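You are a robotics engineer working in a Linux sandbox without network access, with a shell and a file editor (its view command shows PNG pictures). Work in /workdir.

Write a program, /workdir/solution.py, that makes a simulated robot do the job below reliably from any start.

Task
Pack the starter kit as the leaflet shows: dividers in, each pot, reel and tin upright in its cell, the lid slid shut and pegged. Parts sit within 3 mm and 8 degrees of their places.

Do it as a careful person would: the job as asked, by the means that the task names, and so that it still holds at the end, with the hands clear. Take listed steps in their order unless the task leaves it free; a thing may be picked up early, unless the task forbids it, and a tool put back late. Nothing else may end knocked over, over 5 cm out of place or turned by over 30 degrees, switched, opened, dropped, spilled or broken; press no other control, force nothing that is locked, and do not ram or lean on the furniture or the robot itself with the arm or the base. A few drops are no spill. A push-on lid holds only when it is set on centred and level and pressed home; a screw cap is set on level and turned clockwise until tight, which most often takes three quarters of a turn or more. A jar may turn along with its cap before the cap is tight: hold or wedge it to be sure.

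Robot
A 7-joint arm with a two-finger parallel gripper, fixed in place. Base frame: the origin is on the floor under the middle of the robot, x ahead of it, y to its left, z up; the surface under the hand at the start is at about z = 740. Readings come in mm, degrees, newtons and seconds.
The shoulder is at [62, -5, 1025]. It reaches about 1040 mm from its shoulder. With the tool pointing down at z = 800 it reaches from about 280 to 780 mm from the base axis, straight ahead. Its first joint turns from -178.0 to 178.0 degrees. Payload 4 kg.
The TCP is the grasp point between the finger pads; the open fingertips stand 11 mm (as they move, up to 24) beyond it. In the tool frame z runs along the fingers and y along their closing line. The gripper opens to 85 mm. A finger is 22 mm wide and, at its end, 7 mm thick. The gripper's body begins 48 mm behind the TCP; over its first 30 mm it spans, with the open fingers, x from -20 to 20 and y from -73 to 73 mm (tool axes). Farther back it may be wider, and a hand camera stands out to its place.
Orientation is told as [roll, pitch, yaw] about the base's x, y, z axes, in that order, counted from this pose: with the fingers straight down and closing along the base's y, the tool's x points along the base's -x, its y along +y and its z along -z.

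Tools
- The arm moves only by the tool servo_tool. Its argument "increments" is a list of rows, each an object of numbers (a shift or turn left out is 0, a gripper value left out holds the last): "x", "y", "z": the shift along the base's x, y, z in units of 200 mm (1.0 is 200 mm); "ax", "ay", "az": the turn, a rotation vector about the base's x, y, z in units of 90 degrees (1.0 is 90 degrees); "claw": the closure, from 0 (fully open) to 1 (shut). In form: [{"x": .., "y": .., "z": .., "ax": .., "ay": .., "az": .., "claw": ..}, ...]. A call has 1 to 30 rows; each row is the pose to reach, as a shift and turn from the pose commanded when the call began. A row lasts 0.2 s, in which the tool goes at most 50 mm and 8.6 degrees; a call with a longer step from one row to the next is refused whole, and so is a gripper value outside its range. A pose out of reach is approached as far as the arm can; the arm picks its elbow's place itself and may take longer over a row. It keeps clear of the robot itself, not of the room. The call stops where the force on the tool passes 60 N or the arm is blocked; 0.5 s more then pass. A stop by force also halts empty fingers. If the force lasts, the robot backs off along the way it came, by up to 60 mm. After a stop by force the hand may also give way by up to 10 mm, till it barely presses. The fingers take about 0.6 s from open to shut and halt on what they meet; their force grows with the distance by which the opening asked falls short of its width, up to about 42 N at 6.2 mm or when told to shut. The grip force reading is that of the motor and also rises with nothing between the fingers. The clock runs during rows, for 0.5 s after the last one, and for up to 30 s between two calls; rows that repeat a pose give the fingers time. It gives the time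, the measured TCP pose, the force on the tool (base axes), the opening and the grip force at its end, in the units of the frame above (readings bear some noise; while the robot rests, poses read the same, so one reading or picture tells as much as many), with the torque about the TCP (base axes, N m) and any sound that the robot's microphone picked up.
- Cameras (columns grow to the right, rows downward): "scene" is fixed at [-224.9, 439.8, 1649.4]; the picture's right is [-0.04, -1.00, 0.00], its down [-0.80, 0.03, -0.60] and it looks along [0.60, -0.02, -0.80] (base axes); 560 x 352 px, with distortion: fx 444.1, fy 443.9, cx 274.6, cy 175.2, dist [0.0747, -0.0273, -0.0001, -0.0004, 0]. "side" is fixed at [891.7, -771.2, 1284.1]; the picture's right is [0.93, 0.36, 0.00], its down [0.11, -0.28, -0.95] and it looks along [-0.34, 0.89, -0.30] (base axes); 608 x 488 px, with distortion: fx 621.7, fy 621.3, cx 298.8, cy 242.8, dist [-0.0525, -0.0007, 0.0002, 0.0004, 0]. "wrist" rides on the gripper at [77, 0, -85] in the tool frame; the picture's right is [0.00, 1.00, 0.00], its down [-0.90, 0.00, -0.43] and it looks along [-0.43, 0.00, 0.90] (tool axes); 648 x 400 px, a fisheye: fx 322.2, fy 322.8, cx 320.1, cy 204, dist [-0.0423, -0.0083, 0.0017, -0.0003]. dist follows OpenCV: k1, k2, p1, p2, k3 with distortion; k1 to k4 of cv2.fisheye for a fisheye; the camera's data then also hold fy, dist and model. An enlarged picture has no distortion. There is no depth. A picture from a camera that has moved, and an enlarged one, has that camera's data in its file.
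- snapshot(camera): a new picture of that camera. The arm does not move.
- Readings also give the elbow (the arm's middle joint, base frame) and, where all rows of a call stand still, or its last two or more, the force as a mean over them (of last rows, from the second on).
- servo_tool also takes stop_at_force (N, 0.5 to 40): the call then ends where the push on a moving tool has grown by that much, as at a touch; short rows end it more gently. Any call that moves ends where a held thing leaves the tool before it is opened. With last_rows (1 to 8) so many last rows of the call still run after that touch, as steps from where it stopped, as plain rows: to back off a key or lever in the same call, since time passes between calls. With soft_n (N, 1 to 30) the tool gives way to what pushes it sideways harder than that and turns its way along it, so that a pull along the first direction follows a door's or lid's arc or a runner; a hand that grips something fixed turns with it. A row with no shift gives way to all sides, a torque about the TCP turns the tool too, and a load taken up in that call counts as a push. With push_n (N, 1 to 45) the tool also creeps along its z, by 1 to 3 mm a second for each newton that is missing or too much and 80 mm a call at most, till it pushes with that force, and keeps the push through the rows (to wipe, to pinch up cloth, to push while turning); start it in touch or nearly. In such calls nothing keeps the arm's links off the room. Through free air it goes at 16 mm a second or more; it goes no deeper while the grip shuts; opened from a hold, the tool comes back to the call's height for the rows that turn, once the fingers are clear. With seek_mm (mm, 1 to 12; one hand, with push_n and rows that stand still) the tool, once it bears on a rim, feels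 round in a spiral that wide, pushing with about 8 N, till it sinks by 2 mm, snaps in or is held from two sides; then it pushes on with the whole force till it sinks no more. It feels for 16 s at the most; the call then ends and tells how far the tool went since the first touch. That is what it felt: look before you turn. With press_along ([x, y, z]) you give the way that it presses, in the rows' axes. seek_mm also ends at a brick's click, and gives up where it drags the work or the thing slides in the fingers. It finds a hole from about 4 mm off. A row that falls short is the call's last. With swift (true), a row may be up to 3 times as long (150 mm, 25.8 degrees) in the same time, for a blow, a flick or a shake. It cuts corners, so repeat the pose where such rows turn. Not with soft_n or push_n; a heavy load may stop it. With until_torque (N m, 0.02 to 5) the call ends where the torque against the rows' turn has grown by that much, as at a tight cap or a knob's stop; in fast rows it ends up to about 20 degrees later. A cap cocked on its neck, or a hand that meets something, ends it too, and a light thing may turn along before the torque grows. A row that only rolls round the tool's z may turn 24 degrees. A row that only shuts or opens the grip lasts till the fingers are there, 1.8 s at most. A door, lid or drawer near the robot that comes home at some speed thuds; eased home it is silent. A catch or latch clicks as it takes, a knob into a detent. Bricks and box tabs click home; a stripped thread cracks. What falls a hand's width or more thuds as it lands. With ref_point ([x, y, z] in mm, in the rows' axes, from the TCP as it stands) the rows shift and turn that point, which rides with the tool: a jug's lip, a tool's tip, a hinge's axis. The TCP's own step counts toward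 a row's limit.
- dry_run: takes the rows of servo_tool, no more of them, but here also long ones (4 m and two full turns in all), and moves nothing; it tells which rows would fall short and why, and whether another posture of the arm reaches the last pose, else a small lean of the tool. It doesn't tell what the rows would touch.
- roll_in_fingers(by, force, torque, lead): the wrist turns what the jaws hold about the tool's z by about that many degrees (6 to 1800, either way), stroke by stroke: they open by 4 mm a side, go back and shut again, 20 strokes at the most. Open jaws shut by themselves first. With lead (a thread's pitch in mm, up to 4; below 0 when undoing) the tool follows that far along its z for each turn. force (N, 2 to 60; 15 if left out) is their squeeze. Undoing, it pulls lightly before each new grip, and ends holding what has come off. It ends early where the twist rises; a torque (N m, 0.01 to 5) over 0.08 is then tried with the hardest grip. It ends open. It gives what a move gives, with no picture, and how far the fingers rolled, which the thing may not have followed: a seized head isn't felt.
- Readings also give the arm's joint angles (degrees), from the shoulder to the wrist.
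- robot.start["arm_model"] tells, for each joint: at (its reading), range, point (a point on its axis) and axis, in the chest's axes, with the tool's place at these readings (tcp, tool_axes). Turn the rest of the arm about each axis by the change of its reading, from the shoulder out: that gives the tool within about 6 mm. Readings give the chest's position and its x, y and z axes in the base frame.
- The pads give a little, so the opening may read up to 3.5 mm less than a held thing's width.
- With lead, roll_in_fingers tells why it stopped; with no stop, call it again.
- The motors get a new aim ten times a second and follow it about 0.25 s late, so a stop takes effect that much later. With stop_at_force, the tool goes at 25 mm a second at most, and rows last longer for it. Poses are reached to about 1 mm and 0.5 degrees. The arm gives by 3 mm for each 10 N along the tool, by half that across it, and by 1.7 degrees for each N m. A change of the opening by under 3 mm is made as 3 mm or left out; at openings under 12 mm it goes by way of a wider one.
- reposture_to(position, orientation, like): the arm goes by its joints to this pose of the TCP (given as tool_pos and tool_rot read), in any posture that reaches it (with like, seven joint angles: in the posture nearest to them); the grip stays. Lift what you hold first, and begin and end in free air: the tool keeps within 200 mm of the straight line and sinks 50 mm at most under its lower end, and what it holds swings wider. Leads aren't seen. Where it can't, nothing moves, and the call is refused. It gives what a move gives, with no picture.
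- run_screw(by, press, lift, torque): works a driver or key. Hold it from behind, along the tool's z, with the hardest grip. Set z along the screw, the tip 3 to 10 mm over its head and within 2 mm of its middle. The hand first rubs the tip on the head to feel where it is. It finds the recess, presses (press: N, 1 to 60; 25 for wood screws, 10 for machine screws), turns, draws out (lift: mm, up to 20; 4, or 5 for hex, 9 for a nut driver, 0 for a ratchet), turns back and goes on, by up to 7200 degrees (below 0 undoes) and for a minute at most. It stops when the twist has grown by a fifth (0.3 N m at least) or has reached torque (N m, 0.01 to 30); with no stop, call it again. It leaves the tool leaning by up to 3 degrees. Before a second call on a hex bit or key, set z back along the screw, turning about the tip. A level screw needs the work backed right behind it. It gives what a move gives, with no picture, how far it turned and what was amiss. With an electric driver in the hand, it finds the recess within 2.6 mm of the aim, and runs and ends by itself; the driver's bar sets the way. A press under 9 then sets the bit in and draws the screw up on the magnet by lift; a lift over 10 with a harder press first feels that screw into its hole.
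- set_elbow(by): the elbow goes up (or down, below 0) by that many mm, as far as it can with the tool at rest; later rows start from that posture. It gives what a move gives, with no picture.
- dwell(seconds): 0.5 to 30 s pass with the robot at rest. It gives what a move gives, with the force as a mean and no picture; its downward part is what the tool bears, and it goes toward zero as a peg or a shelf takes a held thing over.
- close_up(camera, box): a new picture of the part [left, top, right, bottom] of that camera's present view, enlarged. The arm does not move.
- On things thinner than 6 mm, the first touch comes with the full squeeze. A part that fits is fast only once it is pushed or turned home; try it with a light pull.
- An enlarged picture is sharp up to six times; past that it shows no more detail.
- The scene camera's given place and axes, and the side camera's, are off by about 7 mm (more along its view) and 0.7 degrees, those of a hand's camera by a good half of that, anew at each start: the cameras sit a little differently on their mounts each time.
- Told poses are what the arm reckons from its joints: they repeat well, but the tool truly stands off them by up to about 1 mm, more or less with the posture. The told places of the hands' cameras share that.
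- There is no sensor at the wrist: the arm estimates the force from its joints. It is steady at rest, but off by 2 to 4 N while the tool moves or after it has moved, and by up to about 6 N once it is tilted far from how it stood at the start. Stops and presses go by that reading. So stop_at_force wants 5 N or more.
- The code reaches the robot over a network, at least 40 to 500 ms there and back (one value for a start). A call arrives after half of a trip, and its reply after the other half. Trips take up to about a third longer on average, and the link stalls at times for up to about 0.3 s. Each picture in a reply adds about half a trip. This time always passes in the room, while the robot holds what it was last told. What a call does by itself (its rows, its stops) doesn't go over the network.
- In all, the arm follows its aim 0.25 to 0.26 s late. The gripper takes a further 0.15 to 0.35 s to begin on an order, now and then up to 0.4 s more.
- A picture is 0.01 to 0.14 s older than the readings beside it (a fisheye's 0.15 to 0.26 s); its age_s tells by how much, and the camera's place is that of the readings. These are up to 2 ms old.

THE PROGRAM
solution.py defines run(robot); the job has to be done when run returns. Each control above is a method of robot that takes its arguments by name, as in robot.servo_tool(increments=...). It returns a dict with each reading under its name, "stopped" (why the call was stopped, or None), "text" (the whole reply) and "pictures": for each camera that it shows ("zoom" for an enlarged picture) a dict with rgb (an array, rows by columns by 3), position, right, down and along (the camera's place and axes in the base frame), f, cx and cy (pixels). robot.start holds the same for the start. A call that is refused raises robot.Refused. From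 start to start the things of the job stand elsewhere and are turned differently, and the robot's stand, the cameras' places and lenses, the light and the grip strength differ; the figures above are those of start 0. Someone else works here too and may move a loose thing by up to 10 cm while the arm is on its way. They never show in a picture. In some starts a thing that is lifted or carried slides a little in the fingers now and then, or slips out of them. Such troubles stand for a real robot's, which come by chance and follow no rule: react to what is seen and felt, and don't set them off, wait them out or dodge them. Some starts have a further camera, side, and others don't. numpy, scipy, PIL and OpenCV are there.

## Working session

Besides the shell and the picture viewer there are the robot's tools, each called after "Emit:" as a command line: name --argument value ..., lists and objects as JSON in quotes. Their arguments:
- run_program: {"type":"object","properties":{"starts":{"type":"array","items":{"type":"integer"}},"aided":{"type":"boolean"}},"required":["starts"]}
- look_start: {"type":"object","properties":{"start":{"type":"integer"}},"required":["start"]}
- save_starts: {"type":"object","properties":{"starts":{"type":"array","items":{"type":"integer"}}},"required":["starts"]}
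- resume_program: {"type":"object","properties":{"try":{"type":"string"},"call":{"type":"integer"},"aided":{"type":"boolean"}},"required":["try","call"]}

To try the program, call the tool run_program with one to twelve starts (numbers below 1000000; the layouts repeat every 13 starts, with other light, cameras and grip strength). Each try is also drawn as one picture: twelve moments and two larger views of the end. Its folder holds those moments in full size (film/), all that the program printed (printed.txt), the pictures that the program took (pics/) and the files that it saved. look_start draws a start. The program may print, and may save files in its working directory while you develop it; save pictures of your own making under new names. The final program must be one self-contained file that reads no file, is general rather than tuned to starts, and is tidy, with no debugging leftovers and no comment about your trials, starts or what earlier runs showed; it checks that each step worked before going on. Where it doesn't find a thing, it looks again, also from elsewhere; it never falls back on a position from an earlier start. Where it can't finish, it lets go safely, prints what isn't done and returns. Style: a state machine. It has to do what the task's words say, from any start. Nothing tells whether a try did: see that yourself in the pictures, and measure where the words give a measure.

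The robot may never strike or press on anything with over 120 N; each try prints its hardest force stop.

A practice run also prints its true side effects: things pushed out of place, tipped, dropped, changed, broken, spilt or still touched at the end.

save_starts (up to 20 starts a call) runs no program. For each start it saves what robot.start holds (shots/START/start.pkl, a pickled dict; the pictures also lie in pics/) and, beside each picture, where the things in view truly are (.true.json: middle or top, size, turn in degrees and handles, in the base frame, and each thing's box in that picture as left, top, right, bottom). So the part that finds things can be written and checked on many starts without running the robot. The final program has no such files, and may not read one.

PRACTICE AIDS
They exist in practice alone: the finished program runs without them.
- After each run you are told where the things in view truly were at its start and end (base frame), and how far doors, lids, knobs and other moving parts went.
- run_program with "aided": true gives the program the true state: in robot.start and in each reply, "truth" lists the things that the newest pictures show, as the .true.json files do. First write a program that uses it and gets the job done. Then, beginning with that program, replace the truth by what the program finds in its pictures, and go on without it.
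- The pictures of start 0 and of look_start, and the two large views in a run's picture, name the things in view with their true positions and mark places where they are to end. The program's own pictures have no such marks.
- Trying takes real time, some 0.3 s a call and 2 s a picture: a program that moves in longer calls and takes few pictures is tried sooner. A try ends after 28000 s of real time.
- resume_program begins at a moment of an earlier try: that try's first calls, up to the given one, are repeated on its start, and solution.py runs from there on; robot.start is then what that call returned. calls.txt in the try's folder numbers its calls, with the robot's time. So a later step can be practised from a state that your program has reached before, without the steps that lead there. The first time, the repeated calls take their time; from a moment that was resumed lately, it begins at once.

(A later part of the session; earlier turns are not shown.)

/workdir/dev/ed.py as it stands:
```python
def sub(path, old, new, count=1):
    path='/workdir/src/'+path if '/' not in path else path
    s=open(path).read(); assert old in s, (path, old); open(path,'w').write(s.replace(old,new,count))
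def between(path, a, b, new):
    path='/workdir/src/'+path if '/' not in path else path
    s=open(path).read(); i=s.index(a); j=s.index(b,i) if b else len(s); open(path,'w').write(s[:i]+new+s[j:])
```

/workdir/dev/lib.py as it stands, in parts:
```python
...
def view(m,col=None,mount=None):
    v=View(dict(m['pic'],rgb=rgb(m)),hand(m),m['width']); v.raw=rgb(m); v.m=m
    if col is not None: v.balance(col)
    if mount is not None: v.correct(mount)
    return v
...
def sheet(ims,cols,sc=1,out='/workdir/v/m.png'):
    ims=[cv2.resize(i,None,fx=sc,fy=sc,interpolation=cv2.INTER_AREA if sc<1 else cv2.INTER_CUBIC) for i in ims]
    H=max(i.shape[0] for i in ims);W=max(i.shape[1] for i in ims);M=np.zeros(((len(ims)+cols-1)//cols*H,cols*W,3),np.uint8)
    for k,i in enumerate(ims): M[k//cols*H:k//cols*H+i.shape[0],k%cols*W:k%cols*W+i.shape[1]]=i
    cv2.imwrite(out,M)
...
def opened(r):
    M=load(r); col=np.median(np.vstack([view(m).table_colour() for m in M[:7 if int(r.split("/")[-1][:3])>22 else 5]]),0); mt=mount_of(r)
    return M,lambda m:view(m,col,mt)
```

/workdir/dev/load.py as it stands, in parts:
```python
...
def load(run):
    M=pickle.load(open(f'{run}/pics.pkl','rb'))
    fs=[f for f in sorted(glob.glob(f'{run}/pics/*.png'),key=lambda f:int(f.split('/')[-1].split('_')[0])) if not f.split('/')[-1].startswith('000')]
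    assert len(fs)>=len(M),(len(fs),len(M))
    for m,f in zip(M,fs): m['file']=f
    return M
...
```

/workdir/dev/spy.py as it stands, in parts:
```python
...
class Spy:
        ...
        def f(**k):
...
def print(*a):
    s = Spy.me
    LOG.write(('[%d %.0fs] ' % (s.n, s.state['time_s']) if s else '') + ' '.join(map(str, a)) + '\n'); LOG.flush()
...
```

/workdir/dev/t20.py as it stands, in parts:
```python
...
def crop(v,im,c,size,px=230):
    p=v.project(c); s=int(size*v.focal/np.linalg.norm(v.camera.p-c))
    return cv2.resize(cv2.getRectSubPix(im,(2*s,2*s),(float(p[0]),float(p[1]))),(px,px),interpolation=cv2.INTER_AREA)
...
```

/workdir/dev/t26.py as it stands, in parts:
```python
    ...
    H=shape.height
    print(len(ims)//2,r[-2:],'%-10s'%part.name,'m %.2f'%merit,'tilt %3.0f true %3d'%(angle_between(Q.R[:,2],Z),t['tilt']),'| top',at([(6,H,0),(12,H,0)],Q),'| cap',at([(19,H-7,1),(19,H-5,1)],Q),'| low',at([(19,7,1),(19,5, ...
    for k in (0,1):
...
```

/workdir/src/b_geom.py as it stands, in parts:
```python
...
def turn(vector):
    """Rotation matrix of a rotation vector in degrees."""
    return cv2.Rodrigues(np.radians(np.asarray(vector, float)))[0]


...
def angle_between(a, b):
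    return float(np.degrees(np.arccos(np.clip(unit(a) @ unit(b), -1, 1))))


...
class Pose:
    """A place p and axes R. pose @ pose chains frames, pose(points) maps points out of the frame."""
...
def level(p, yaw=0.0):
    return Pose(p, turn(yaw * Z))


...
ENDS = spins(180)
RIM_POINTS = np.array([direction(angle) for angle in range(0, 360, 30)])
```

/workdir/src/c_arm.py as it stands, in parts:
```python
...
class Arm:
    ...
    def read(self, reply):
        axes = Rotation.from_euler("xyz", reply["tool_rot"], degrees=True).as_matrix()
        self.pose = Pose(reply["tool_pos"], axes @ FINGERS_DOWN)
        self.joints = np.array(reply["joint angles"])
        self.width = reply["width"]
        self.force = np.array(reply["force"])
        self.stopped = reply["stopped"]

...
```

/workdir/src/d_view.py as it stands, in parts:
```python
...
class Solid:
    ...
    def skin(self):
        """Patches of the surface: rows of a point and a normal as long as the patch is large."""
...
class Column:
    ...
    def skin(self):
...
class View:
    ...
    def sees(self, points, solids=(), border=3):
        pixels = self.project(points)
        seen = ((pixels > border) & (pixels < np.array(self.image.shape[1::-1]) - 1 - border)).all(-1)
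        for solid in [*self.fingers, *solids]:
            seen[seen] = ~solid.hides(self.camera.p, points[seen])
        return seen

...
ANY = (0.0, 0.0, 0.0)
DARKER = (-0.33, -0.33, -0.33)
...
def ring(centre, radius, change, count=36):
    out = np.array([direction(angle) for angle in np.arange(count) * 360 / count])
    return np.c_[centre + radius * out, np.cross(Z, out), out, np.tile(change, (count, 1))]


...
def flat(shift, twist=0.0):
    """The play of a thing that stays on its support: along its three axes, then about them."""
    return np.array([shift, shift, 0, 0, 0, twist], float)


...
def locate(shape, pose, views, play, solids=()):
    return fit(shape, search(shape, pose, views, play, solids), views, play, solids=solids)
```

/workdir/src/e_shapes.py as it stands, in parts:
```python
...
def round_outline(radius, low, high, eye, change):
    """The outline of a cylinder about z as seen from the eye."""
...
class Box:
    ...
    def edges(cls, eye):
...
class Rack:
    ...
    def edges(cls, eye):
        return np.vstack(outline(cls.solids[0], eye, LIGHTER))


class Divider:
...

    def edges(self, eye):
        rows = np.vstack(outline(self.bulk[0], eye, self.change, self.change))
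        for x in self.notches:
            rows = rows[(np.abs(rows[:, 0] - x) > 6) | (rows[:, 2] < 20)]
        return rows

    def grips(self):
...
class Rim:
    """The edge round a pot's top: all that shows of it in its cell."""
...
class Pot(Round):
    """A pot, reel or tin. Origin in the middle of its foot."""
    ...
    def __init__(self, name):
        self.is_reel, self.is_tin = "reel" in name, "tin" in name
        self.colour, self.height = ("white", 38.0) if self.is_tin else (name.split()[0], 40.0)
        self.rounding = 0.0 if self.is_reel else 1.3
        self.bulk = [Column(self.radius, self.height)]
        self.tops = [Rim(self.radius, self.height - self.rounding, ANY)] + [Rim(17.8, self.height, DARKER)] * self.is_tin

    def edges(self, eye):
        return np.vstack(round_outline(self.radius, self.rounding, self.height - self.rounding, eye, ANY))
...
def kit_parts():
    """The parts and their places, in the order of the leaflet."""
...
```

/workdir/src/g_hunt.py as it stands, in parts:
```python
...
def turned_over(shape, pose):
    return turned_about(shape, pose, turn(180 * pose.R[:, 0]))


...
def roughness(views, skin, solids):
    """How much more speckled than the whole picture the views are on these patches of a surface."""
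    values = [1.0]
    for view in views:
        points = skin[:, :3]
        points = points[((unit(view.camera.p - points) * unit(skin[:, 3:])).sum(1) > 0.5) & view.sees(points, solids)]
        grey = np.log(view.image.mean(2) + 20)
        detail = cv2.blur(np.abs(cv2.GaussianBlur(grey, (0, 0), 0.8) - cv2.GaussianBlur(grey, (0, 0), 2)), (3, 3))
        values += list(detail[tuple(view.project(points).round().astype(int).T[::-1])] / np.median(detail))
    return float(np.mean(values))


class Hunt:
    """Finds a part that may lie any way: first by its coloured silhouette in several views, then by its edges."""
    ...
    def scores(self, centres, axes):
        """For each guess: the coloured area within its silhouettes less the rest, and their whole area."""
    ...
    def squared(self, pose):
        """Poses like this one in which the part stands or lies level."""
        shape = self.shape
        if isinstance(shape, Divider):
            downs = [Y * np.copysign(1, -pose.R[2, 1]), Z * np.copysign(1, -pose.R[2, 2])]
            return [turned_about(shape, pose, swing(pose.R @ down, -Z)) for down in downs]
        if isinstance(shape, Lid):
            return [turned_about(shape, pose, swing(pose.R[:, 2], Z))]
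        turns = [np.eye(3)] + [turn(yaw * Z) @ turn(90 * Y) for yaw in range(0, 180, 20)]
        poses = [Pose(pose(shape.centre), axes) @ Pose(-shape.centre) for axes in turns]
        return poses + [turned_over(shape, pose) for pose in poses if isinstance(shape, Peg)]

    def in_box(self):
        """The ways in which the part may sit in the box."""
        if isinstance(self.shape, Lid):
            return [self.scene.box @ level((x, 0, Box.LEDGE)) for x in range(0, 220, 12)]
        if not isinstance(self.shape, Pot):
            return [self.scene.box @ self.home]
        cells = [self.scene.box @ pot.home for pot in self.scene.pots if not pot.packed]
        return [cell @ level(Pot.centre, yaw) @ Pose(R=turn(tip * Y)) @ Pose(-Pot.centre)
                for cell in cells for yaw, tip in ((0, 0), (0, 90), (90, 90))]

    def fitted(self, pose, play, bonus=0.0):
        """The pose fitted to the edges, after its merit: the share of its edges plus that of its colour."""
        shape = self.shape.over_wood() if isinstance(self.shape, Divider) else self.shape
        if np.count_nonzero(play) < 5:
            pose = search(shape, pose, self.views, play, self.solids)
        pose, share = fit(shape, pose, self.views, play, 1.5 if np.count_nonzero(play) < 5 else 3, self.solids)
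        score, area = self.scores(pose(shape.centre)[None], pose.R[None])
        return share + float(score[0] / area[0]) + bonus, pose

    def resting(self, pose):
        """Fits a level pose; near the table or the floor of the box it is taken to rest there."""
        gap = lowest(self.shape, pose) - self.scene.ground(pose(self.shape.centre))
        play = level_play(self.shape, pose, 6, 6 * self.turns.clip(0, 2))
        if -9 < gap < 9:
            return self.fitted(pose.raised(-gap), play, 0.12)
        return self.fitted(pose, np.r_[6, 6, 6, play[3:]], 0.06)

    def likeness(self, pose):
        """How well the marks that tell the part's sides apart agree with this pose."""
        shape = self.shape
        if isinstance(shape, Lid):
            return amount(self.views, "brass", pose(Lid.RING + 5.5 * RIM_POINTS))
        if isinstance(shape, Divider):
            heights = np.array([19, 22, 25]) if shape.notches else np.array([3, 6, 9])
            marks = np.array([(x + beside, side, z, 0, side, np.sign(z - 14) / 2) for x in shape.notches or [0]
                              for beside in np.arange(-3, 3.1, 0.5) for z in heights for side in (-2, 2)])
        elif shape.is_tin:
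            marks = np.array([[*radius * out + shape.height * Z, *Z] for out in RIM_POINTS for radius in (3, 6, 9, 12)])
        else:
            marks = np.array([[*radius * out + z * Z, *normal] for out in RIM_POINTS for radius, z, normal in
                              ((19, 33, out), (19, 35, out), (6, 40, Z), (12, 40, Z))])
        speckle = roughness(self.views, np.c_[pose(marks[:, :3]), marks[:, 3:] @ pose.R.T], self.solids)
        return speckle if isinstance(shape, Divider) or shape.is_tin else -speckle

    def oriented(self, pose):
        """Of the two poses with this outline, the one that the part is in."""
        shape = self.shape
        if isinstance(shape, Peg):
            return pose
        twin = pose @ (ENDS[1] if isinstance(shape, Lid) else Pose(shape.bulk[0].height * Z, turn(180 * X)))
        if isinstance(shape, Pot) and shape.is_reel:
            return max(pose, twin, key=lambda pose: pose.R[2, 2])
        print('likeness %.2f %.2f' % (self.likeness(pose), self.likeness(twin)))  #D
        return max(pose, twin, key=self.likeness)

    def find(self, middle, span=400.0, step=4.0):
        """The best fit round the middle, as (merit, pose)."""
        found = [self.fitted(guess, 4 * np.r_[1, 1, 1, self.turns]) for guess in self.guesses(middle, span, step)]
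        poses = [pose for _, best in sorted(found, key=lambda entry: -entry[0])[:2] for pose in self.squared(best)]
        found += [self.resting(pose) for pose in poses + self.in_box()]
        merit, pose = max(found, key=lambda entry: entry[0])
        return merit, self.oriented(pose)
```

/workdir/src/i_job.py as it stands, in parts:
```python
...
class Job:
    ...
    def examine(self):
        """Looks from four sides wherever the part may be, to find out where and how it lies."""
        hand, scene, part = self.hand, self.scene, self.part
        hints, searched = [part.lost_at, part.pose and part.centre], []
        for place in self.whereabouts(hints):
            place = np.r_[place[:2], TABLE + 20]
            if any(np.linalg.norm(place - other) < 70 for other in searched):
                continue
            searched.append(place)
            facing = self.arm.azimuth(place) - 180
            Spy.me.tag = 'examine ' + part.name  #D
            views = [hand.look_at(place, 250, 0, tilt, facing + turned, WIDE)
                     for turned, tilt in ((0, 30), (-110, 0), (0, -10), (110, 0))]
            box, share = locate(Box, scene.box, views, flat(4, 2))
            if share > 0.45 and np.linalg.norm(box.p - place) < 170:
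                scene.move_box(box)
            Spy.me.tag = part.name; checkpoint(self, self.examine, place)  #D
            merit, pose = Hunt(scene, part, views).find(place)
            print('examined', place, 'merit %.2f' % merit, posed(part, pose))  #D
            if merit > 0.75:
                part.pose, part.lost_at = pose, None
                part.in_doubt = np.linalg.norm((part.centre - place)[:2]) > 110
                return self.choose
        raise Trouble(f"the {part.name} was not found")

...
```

View /workdir/v/m.png

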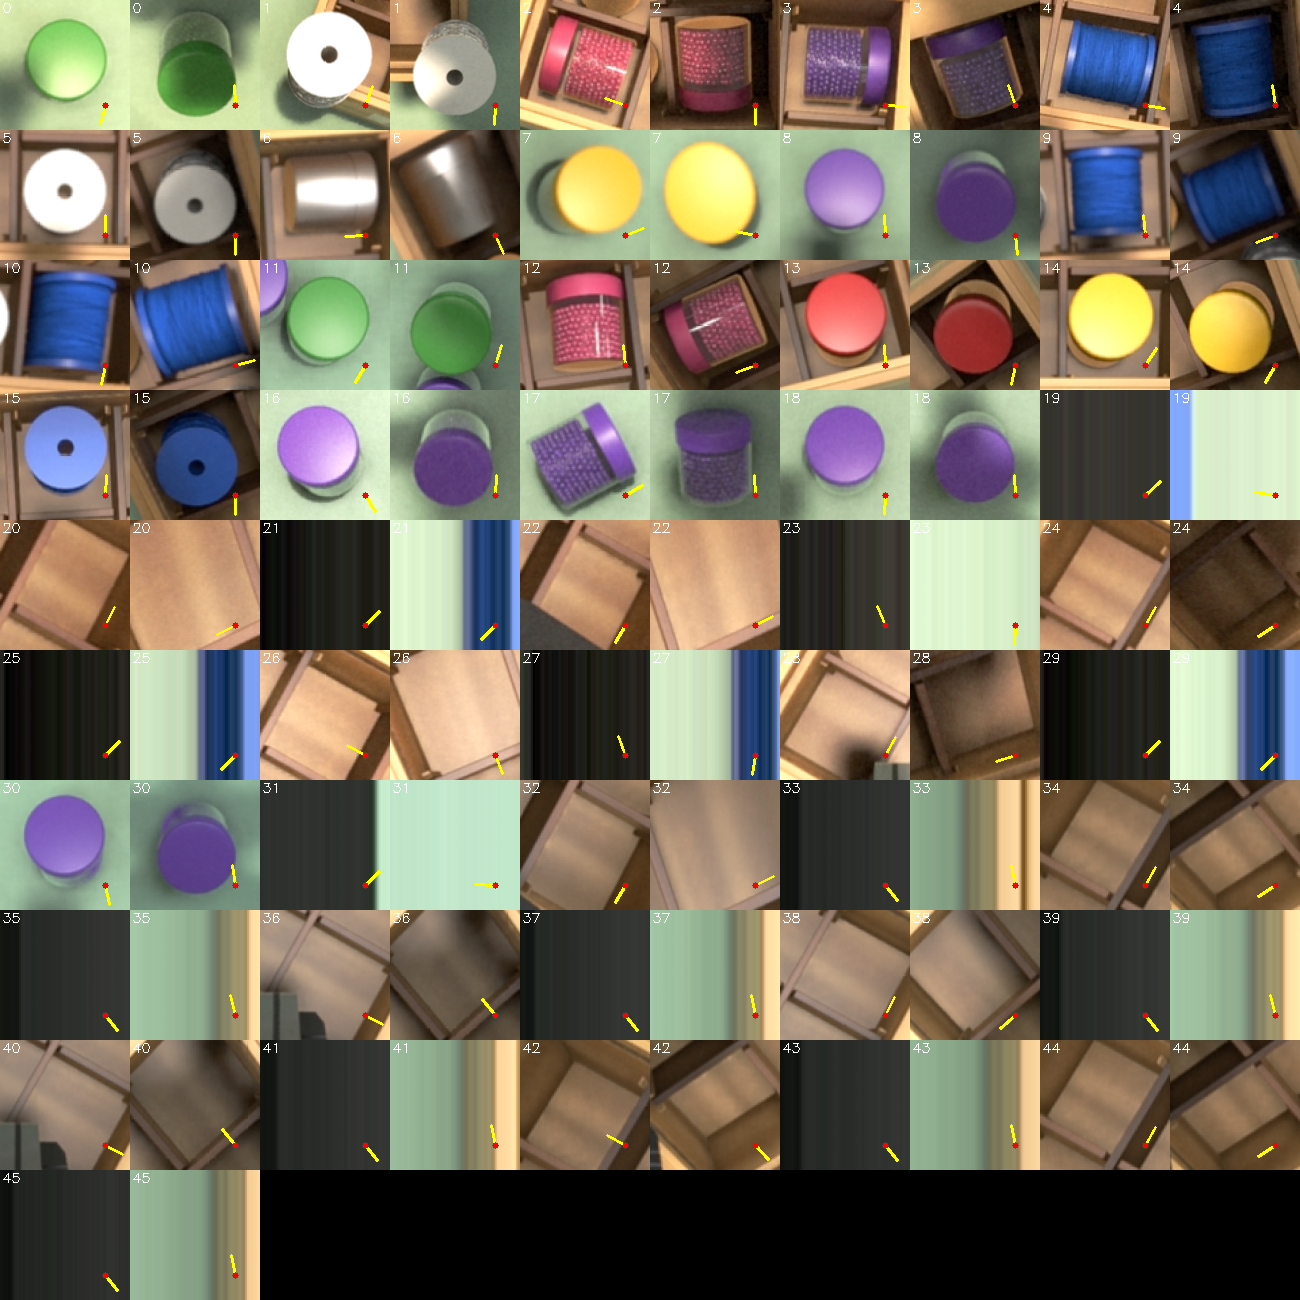

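```bash
cd /workdir && grep -n "examined\|aside\|^lift\|Trouble\|likeness" runs/024_start77/log.txt | head -30; cat > dev/t27.py <<'E'
exec(open('/workdir/dev/t20.py').read().split("if __name__")[0])
F=[f for f in pickle.load(open('/tmp/found.pkl','rb')) if isinstance(f[3].shape,Pot)]
ims=[]
for k in (19,31):
    r,ms,sc,part,merit,Q=F[k]; M,vw=opened(r)
    t=[t for t in ms[-1]['truth'] if 'purple' in t['name']]; print(t, Q.p)
    ims+=[cv2.resize(vw(m).raw[:,:,::-1],(324,324)) for m in ms]
sheet(ims,4)
E
python dev/t27.py
```

```text
88:[115 270s] Trouble: the purple pot slipped out of the fingers.
107:[140 326s] likeness -1.29 -1.00
108:[140 326s] examined [485.2 449.8 760. ] merit 1.35 at [478.9 486.6 760. ] tilt 180  | err [-0.1 -0.4  0. ] true tilt 0
117:[150 355s] == put_aside purple pot
118:[150 355s] aside [380.4 574.5 759. ] [-1.0, 0.0, 0.0] lean 35
125:[163 391s] == put_aside purple pot
126:[163 391s] aside [361.6 581.3 740. ] [0.0, 0.0, 1.0] lean 50
128:[164 396s] Trouble: the purple pot slipped out of the fingers.
148:[191 457s] likeness -7.93 -2.57
149:[191 457s] examined [363.3 583.8 760. ] merit 1.14 at [362.9 641.6 759. ] tilt 90  | err [-0.1 -0.4  0. ] true tilt 90
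158:[200 482s] == put_aside purple pot
159:[200 482s] aside [330.7 596.3 740. ] [0.0, 0.0, 1.0] lean 40
162:[216 526s] likeness -1.59 -1.00
163:[216 526s] examined [330.7 596.3 760. ] merit 1.24 at [330.5 596.  760. ] tilt 180  | err [-0.5 -0.   0. ] true tilt 0
170:[225 549s] == put_aside purple pot
171:[225 549s] aside [280.3 616.5 759. ] [-1.0, 0.0, 0.0] lean 35
178:[237 581s] == put_aside purple pot
179:[237 581s] aside [299.1 609.6 740. ] [0.0, 0.0, 1.0] lean 40
182:[252 622s] likeness -1.00 -1.00
183:[252 622s] examined [299.1 609.6 760. ] merit 1.06 at [483.  363.7 767. ] tilt 90 box | err [ 184.  -246.3    7. ] true tilt 180
186:[262 654s] likeness -1.19 -4.31
187:[262 654s] examined [483.  363.7 760. ] merit 0.37 at [606.6 258.6 767. ] tilt 90 box | err [ 307.6 -351.4    7. ] true tilt 180
188:[271 683s] likeness -1.00 -1.00
189:[271 683s] examined [362.5 642.2 760. ] merit 0.93 at [495.6 361.6 767. ] tilt 90 box | err [ 196.6 -248.4    7. ] true tilt 180
192:[282 715s] likeness -3.57 -3.54
193:[282 715s] examined [495.6 361.6 760. ] merit 0.53 at [577.6 227.7 767. ] tilt 90 box | err [ 278.6 -382.3    7. ] true tilt 180
194:[291 744s] likeness -16.94 -1.00
195:[291 744s] examined [362.5 642.2 760. ] merit 1.08 at [532.2 329.7 768. ] tilt 180 box | err [ 233.2 -280.3    8. ] true tilt 180
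198:[301 775s] likeness -2.56 -5.13
199:[301 775s] examined [532.2 329.7 760. ] merit 0.48 at [489.8 358.8 767. ] tilt 90 box | err [ 190.8 -251.2    7. ] true tilt 180
[{'name': 'purple bead pot', 'centre': [299.0, 610.0, 760.0], 'size': [38.0, 38.0, 40.0], 'yaw': 11.0, 'tilt': 180, 'foot_top_z': [740.0, 780.0]}] [469.08 348.91 767.  ]
[{'name': 'purple bead pot', 'centre': [311.0, 605.0, 760.0], 'size': [38.0, 38.0, 40.0], 'yaw': -109.0, 'tilt': 180, 'foot_top_z': [740.0, 780.0]}] [475.84 344.33 767.  ]
```

View /workdir/v/m.png

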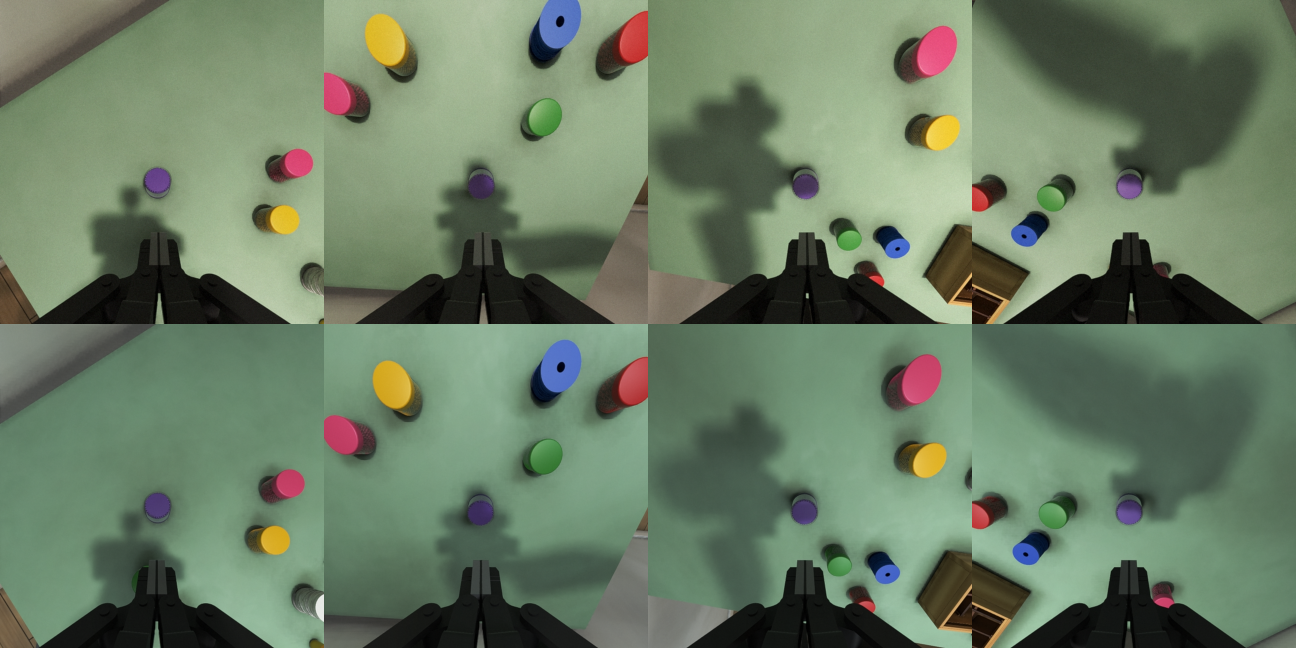

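```bash
cd /workdir && cat > dev/t27.py <<'E'
exec(open('/workdir/dev/t20.py').read().split("if __name__")[0])
F=[f for f in pickle.load(open('/tmp/found.pkl','rb')) if isinstance(f[3].shape,Pot)]
ims=[]
for k in (19,31,18):
    r,ms,sc,part,merit,Q=F[k]; M,vw=opened(r)
    t=[t for t in ms[-1]['truth'] if 'purple' in t['name']][0]; V=[vw(m) for m in ms]
    ims+=[crop(v,np.clip(255*(v.raw[:,:,::-1]/255.*1.3)**0.8,0,255).astype(np.uint8),np.array(t['centre']),34,250) for v in V]
    h=Hunt(sc,part,V); P=level([*t['centre'][:2],740]); m,P=h.resting(P); print(m,P.p, h.scores(P(Pot.centre)[None],P.R[None]), h.scores(Q(Pot.centre)[None],Q.R[None]))
sheet(ims,4)
E
python dev/t27.py; sed -n '/^class Sighting/,$p' src/d_view.py
```

```text
0.7035181231455756 [298.65 609.12 740.  ] (array([267.06]), array([1494.87])) (array([-92.01]), array([1655.28]))
0.7501064564073509 [311.93 604.48 740.  ] (array([323.27]), array([1500.74])) (array([-122.22]), array([1693.65]))
1.2372312817674525 [330.48 595.96 740.  ] (array([538.38]), array([1494.12])) (array([538.38]), array([1494.12]))
class Sighting:
    """The contrast across the visible edges of a shape in one view, around where they are expected."""

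    def __init__(self, view, shape, pose, reach, solids=()):
        rows = shape.edges(pose.inv()(view.camera.p))
        solids = [*solids, *(solid.placed(pose) for solid in shape.solids)]
        rows = rows[view.sees(pose(rows[:, :3]), solids)]
        self.view, self.places, self.rows = view, rows[:, :3], rows
        if not len(rows):
            return
        self.pixels = view.project(pose(self.places))
        along = unit(view.project(pose(self.places + 0.1 * rows[:, 3:6])) - self.pixels)
        outward = view.project(pose(self.places + 0.1 * rows[:, 6:9])) - self.pixels
        self.normals = along[:, ::-1] * [-1, 1]
        self.normals *= np.where((self.normals * outward).sum(1) < 0, -1, 1)[:, None]
        self.scale = view.focal / np.median(view.camera.inv()(pose(self.places))[:, 2])
        blur = float(np.clip(0.18 * self.scale, 0.8, 2.0))
        self.offsets = np.arange(-1, 1.001, 1 / np.ceil(2 * (reach * self.scale + 3 * blur)))
        self.offsets *= len(self.offsets) // 2 / 2
        across = self.pixels[:, None] + self.offsets[:, None] * self.normals[:, None]
        colours = np.mean([view.sample(across + k * blur * along[:, None]) for k in range(-2, 3)], 0)
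        slope = gaussian_filter1d(colours, 2 * blur, axis=1, order=1, mode="nearest") * 7 * blur
        slope /= gaussian_filter1d(colours.mean(2), 10 * blur, axis=1, mode="nearest")[..., None] + 15
        grey = slope.mean(2, keepdims=True)
        plain = np.linalg.norm(0.3 * grey + (slope - grey), axis=2)
        change = rows[:, None, 9:]
        self.contrast = np.where(change.any(2), (slope * change).sum(2), plain)

    def shifts(self, pose, camera=None):
        """How far the samples move across their edges, in pixels, with the shape at this pose."""
        return ((self.view.project(pose(self.places), camera) - self.pixels) * self.normals).sum(1)

    def match(self, spread):
        """Per sample: the best edge's offset in pixels, and a weight from 0 (none found) to 1."""
        c = self.contrast
        peaks = np.where((c[:, 1:-1] > c[:, :-2]) & (c[:, 1:-1] >= c[:, 2:]), c[:, 1:-1], 0).clip(0)
        near = np.exp(-0.5 * (self.offsets[1:-1] / (spread * self.scale + 0.5)) ** 2)
        best = (peaks * near).argmax(1) + 1
        index = np.arange(len(c))
        before, top, after = (c[index, best + k] for k in (-1, 0, 1))
        fine = 0.25 * (before - after) / np.minimum(before - 2 * top + after, -1e-9)
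        weight = np.clip((peaks[index, best - 1] - 0.025) / 0.075, 0, 1)
        return self.offsets[best] + fine.clip(-0.5, 0.5), weight


MOUNT_PLAY = np.array([2.0, 2.0, 2.0, 0.25, 0.25, 0.25])


def flat(shift, twist=0.0):
    """The play of a thing that stays on its support: along its three axes, then about them."""
    return np.array([shift, shift, 0, 0, 0, twist], float)


def search(shape, pose, views, play, solids=()):
    """The pose within the play at which the shape's edges meet the most contrast."""
    free = np.flatnonzero(play)
    count = (41, 31, 21, 11, 7, 5)[len(free) - 1]
    grid = np.array(list(itertools.product(np.linspace(-1, 1, count), repeat=len(free))))
    score = -0.01 * (grid ** 2).sum(1)
    for view in views:
        s = Sighting(view, shape, pose, 1.5 * play[:3].max() + 1.5 * play[3:].max(), solids)
        if len(s.places) > 3:
            slopes = np.array([s.shifts(pose.nudged(0.01 * play * np.eye(6)[axis])) for axis in free]) / 0.01
            blur = 1 + 2 * int(2 * np.abs(slopes).max(0).mean() / count)
            contrast = maximum_filter(s.contrast.clip(0, 0.1) + 0.1 * s.contrast.clip(0, 0.5), (1, blur))
            index = np.rint(2 * (grid @ slopes - s.offsets[0])).astype(int).clip(0, len(s.offsets) - 1)
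            score += contrast[np.arange(len(contrast)), index].sum(1)
    six = np.zeros(6)
    six[free] = grid[score.argmax()] * play[free]
    return pose.nudged(six)


def fit(shape, start, views, play, reach=1.5, solids=(), mount=None):
    """Moves the shape within its play till its edges lie on those in the views.

    Returns the pose and the share of its edges that were found. A mount that is given is fitted too.
    """
    play = np.r_[play, MOUNT_PLAY * (mount is not None)]
    free = np.flatnonzero(play)
    stiffness = 1 / play[free] ** 2
    state = np.r_[np.zeros(6), np.zeros(6) if mount is None else mount]
    for spread in [reach / 2 ** k for k in range(6) if reach / 2 ** k > 0.6] + [0.6, 0.4]:
        for view in views if mount is not None else ():
            view.correct(state[6:])
        sightings = [Sighting(view, shape, start.nudged(state), 2 * spread, solids) for view in views]
        sightings = [s for s in sightings if len(s.places) > 3]
        if not sightings:
            return start, 0.0
        offsets, weights = np.hstack([s.match(spread) for s in sightings])
        scales = np.concatenate([np.full(len(s.places), s.scale) for s in sightings])

        def misses(x):
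            """In mm, across the edges."""
            shifts = [s.shifts(start.nudged(x), None if mount is None else s.view.told.nudged(x[6:]))
                      for s in sightings]
            return (np.concatenate(shifts) - offsets) / scales

        if len(free):
            miss, step = misses(state), np.zeros(len(free))
            slopes = np.array([misses(state + 0.01 * np.eye(12)[axis]) - miss for axis in free]).T / 0.01
            for width in spread * np.array([2, 1, 0.7, 0.5, 0.35, 0.35]):
                weighted = slopes.T * weights / (1 + ((miss + slopes @ step) / width) ** 2) ** 2
                step = -np.linalg.solve(weighted @ slopes + np.diag(stiffness),
                                        weighted @ miss + stiffness * state[free])
            state[free] += step
    if mount is not None:
        mount[:] = state[6:]
    return start.nudged(state), float(np.mean(weights * (np.abs(misses(state)) < 0.3 + 0.7 / scales)))


def locate(shape, pose, views, play, solids=()):
    return fit(shape, search(shape, pose, views, play, solids), views, play, solids=solids)
```

View /workdir/v/m.png

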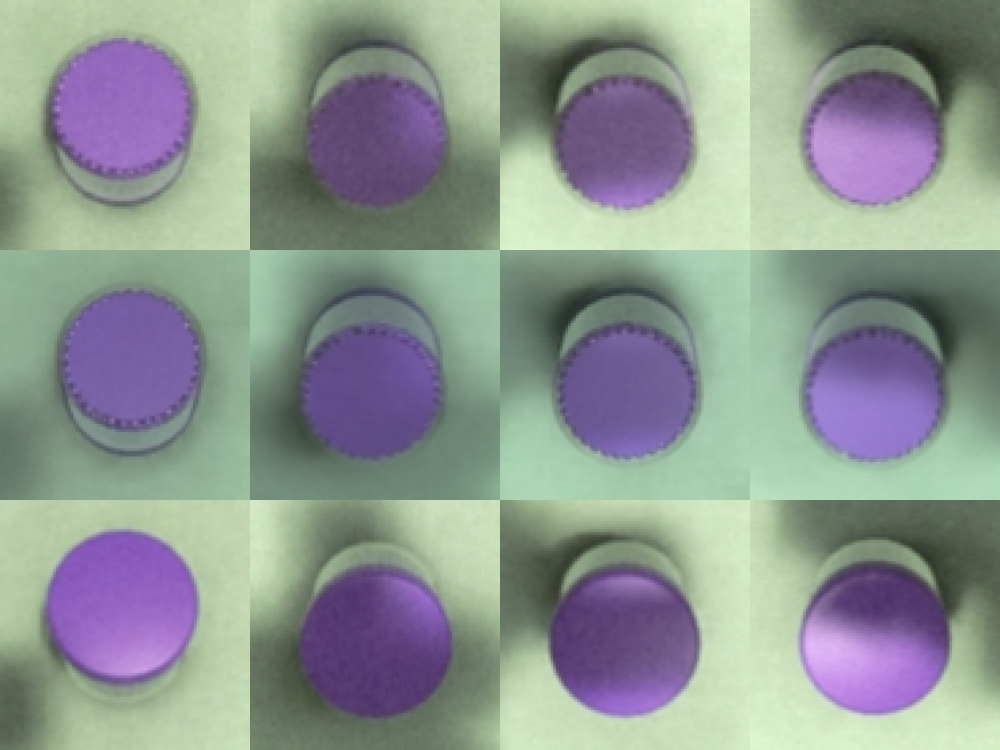

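```bash
cd /workdir && cat > /tmp/e5.py <<'E'
exec(open('/workdir/dev/ed.py').read())
sub('e_shapes.py','''[Rim(17.8, self.height, DARKER)] * self.is_tin
''','''[Rim(17.8, self.height, DARKER)] * self.is_tin
        self.beads = Rim(16.6, 2, ANY)  # they show through the foot of a pot that stands on its cap
''')
sub('g_hunt.py','''        return share + float(score[0] / area[0]) + bonus, pose''','''        seen = sum(view.sees(pose([shape.centre]))[0] for view in self.views)
        return (share + float(score[0] / area[0]) + bonus) * min(1, seen / 2), pose''')
sub('g_hunt.py','''        else:
            marks = np.array([[*radius * out + z * Z, *normal] for out in RIM_POINTS for radius, z, normal in
                              ((19, 33, out), (19, 35, out), (6, 40, Z), (12, 40, Z))])
''','''        elif abs(pose.R[2, 2]) > 0.8:
            return locate(shape.tops[0] if pose.R[2, 2] > 0 else shape.beads, pose, self.views, flat(2), self.solids)[1]
        else:
            marks = np.array([[*shape.radius * out + z * Z, *out] for out in RIM_POINTS for z in (33, 35)])
''')
sub('g_hunt.py','values = [1.0]','values = [2.0]')
sub('i_job.py','if merit > 0.75:','if merit > 0.65:')
E
python /tmp/e5.py; sed -n '/def sees/,/^    def [a-z]*(self/p' src/d_view.py | head -20
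cat > dev/t28.py <<'E'
exec(open('/workdir/dev/t20.py').read().split("if __name__")[0])
F=pickle.load(open('/tmp/found.pkl','rb')); OP={}; n=-1
for r,ms,sc,part,merit,Q in F:
    if isinstance(part.shape,Pot):
        n+=1
        if n>19 and n not in (30,31): continue
    if r not in OP: OP[r]=opened(r)
    part.shape=shape=next(q.shape for q in kit_parts() if q.name==part.name)
    V=[OP[r][1](m) for m in ms]
    ts=[t for t in ms[-1]['truth'] if part.name.split()[0] in t['name']]; t=min(ts,key=lambda t:np.linalg.norm(Q(shape.centre)-t['centre']))
    h=Hunt(sc,part,V)
    if n in (19,31): merit,Q=h.find(np.array(t['centre']))
    twin=Q@Pose(shape.bulk[0].height * Z, turn(180 * X))
    print(n,r[-2:],'%-13s'%part.name,'m %.2f'%merit,'tilt %3.0f true %3d'%(angle_between(Q.R[:,2],Z),t['tilt']),'%.2f %.2f'%(h.likeness(Q),h.likeness(twin)),(Q(shape.centre)-t['centre']).round(0))
E
python dev/t28.py
```

```text
    def sees(self, points, solids=(), border=3):
        pixels = self.project(points)
        seen = ((pixels > border) & (pixels < np.array(self.image.shape[1::-1]) - 1 - border)).all(-1)
        for solid in [*self.fingers, *solids]:
            seen[seen] = ~solid.hides(self.camera.p, points[seen])
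        return seen

    def cover(self, bodies, margin=0):
-1 67 short divider m 1.22 tilt   0 true   0 2.00 2.00 [-0.  1.  0.]
-1 67 short divider m 1.27 tilt  90 true  90 8.24 2.59 [0. 1. 0.]
-1 67 short divider m 1.19 tilt  90 true  90 9.03 2.64 [ 0.  1. -3.]
-1 68 short divider m 0.91 tilt 180 true   0 10.58 2.00 [-0. -0.  0.]
-1 68 short divider m 1.30 tilt  90 true  90 15.08 1.56 [ 1. -0. -0.]
-1 68 short divider m 1.11 tilt  97 true   0 12.44 2.23 [-2. 47. 24.]
-1 69 long divider  m 0.94 tilt   0 true   0 2.00 2.00 [ 1. -1.  0.]
-1 69 short divider m 1.22 tilt  90 true  82 18.42 3.53 [104. -80. -31.]
-1 69 short divider m 1.05 tilt 180 true   0 9.73 2.00 [ 0. -1. -0.]
-1 69 short divider m 1.48 tilt  91 true  90 15.35 1.87 [ 1. -1. -0.]
-1 70 long divider  m 1.12 tilt   0 true   0 21.78 2.00 [-1.  1. -0.]
-1 70 short divider m 1.09 tilt  90 true   0 15.11 1.79 [-45. -15. -17.]
-1 70 short divider m 1.16 tilt  90 true   0 20.45 1.38 [ 69.  13. -16.]
-1 70 short divider m 0.73 tilt 180 true  90 2.19 2.00 [6. 4. 2.]
-1 71 short divider m 1.27 tilt 110 true 112 27.26 3.58 [-1. -0.  2.]
-1 71 short divider m 1.43 tilt  90 true  90 8.47 2.15 [-0.  0.  0.]
-1 71 short divider m 1.52 tilt  90 true  90 8.43 2.17 [-0.  0.  0.]
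-1 73 long divider  m 1.38 tilt  85 true  87 31.10 2.12 [ 0.  1. -0.]
-1 73 short divider m 0.83 tilt  90 true  48 19.00 8.87 [-11. -13. -14.]
-1 73 short divider m 1.16 tilt  80 true  82 20.99 1.86 [1. 0. 0.]
-1 73 short divider m 1.40 tilt 180 true   0 4.62 2.00 [0. 0. 0.]
0 67 green pot     m 1.26 tilt 180 true   0 0.47 0.88 [0. 0. 0.]
1 67 white reel    m 1.44 tilt   0 true   0 0.96 0.26 [ 0. -0. -0.]
2 67 pink pot      m 0.96 tilt  90 true  90 -2.71 -9.15 [-1.  0.  0.]
3 67 purple pot    m 0.92 tilt  90 true  90 -2.64 -7.41 [ 1. -1.  0.]
4 67 blue reel     m 1.06 tilt  90 true  90 -6.68 -7.30 [-0. -1.  0.]
5 70 white reel    m 1.30 tilt   0 true   0 0.85 0.29 [0. 1. 2.]
6 70 clasp tin     m 0.92 tilt  90 true  90 2.00 2.00 [-1.  1.  0.]
7 70 yellow pot    m 1.14 tilt   0 true   0 1.00 0.35 [-0.  0.  0.]
8 70 purple pot    m 1.36 tilt   0 true   0 0.83 0.31 [-0.  0.  0.]
9 70 blue reel     m 1.22 tilt  90 true  90 -9.02 -6.35 [-1.  2.  0.]
10 70 red pot       m 0.83 tilt  90 true  90 -4.66 -11.89 [ 79. -63.   0.]
11 75 green pot     m 1.22 tilt 180 true   0 0.34 0.90 [1. 0. 0.]
12 75 pink pot      m 1.16 tilt  90 true  90 -2.63 -12.92 [2. 1. 0.]
13 75 red pot       m 1.14 tilt   0 true   0 0.82 0.34 [0. 0. 0.]
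14 75 yellow pot    m 1.20 tilt   0 true   0 0.98 0.29 [ 1. -0.  0.]
15 75 blue reel     m 1.25 tilt   0 true   0 0.95 0.24 [ 1. -0.  0.]
16 77 purple pot    m 1.34 tilt 180 true   0 0.32 0.76 [-0. -0.  0.]
17 77 purple pot    m 1.13 tilt  90 true  90 -2.60 -7.98 [-0. -0.  0.]
18 77 purple pot    m 1.24 tilt 180 true   0 0.31 0.84 [-1. -0.  0.]
19 77 purple pot    m 0.76 tilt   7 true 180 0.49 0.43 [-1.  1. -7.]
30 90 purple pot    m 1.33 tilt 180 true   0 0.33 0.79 [ 0. -0.  0.]
31 90 purple pot    m 1.05 tilt  90 true 180 -2.00 -63.18 [ 178. -246.    7.]
```

```bash
cd /workdir && cat > /tmp/e6.py <<'E'
exec(open('/workdir/dev/ed.py').read())
sub('e_shapes.py','''        self.beads = Rim(16.6, 2, ANY)  # they show through the foot of a pot that stands on its cap
''','')
sub('e_shapes.py','''    def edges(self, eye):
        return np.vstack(round_outline(self.radius, self.rounding, self.height - self.rounding, eye, ANY))
''','''    def edges(self, eye):
        """Seen from below, a clear pot shows the outline of its beads."""
        if -eye[2] > np.hypot(*eye[:2]) and not (self.is_reel or self.is_tin):
            return ring(2 * Z, 16.6, ANY, 48)
        return np.vstack(round_outline(self.radius, self.rounding, self.height - self.rounding, eye, ANY))
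''')
sub('g_hunt.py','''        elif abs(pose.R[2, 2]) > 0.8:
            return locate(shape.tops[0] if pose.R[2, 2] > 0 else shape.beads, pose, self.views, flat(2), self.solids)[1]
''','')
sub('g_hunt.py','''        return poses + [turned_over(shape, pose) for pose in poses if isinstance(shape, Peg)]''','''        return poses + [turned_over(shape, pose) for pose in (poses if isinstance(shape, Peg) else poses[:1])]''')
sub('g_hunt.py','((0, 0), (0, 90), (90, 90))','((0, 0), (0, 90), (90, 90), (0, 180))')
sub('g_hunt.py','''        seen = sum(view.sees(pose([shape.centre]))[0] for view in self.views)
        return (share + float(score[0] / area[0]) + bonus) * min(1, seen / 2), pose''','''        surface = pose(self.skin[::4, :3] + shape.centre)
        seen = sum(view.sees(surface, self.solids).mean() for view in self.views)
        self.dbg = share, float(score[0] / area[0]), seen  #D
        return (share + float(score[0] / area[0]) + bonus) * min(1, seen), pose''')
between('g_hunt.py','''        if isinstance(shape, Peg):
            return pose
        twin''','''        print('likeness''','''        standing = abs(pose.R[2, 2]) > 0.8
        if isinstance(shape, Peg) or isinstance(shape, Pot) and standing and not (shape.is_reel or shape.is_tin):
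            return pose
        twin = pose @ (ENDS[1] if isinstance(shape, Lid) else Pose(shape.bulk[0].height * Z, turn(180 * X)))
        if isinstance(shape, Divider) and standing or isinstance(shape, Pot) and shape.is_reel:
            return max(pose, twin, key=lambda pose: pose.R[2, 2])
''')
E
python /tmp/e6.py
cat > dev/t28.py <<'E'
exec(open('/workdir/dev/t20.py').read().split("if __name__")[0])
F=pickle.load(open('/tmp/found.pkl','rb')); OP={}; n=-1
for r,ms,sc,part,merit,Q in F:
    if isinstance(part.shape,Pot):
        n+=1
        if n>19 and n not in (30,31): continue
    if r not in OP: OP[r]=opened(r)
    part.shape=shape=next(q.shape for q in kit_parts() if q.name==part.name)
    V=[OP[r][1](m) for m in ms]
    ts=[t for t in ms[-1]['truth'] if part.name.split()[0] in t['name']]; t=min(ts,key=lambda t:np.linalg.norm(Q(shape.centre)-t['centre']))
    h=Hunt(sc,part,V)
    if n in (0,7,10,11,13,16,19,31): merit,Q=h.find(np.array(t['centre']))
    P=h.fitted(Q,flat(0))[1]
    surface = Q(h.skin[::4, :3] + shape.centre); seen = sum(view.sees(surface, h.solids).mean() for view in V)
    print(n,r[-2:],'%-13s'%part.name,'m %.2f'%merit,'tilt %3.0f true %3d'%(angle_between(Q.R[:,2],Z),t['tilt']),'seen %.2f'%seen,(Q(shape.centre)-t['centre']).round(0))
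E
python dev/t28.py
```

```text
Traceback (most recent call last):
  File "/workdir/dev/t28.py", line 13, in <module>
    P=h.fitted(Q,flat(0))[1]
      ~~~~~~~~^^^^^^^^^^^
  File "/workdir/src/g_hunt.py", line 159, in fitted
    pose = search(shape, pose, self.views, play, self.solids)
  File "/workdir/src/d_view.py", line 279, in search
    blur = 1 + 2 * int(2 * np.abs(slopes).max(0).mean() / count)
                           ~~~~~~~~~~~~~~~~~~^^^
ValueError: zero-size array to reduction operation maximum which has no identity
```

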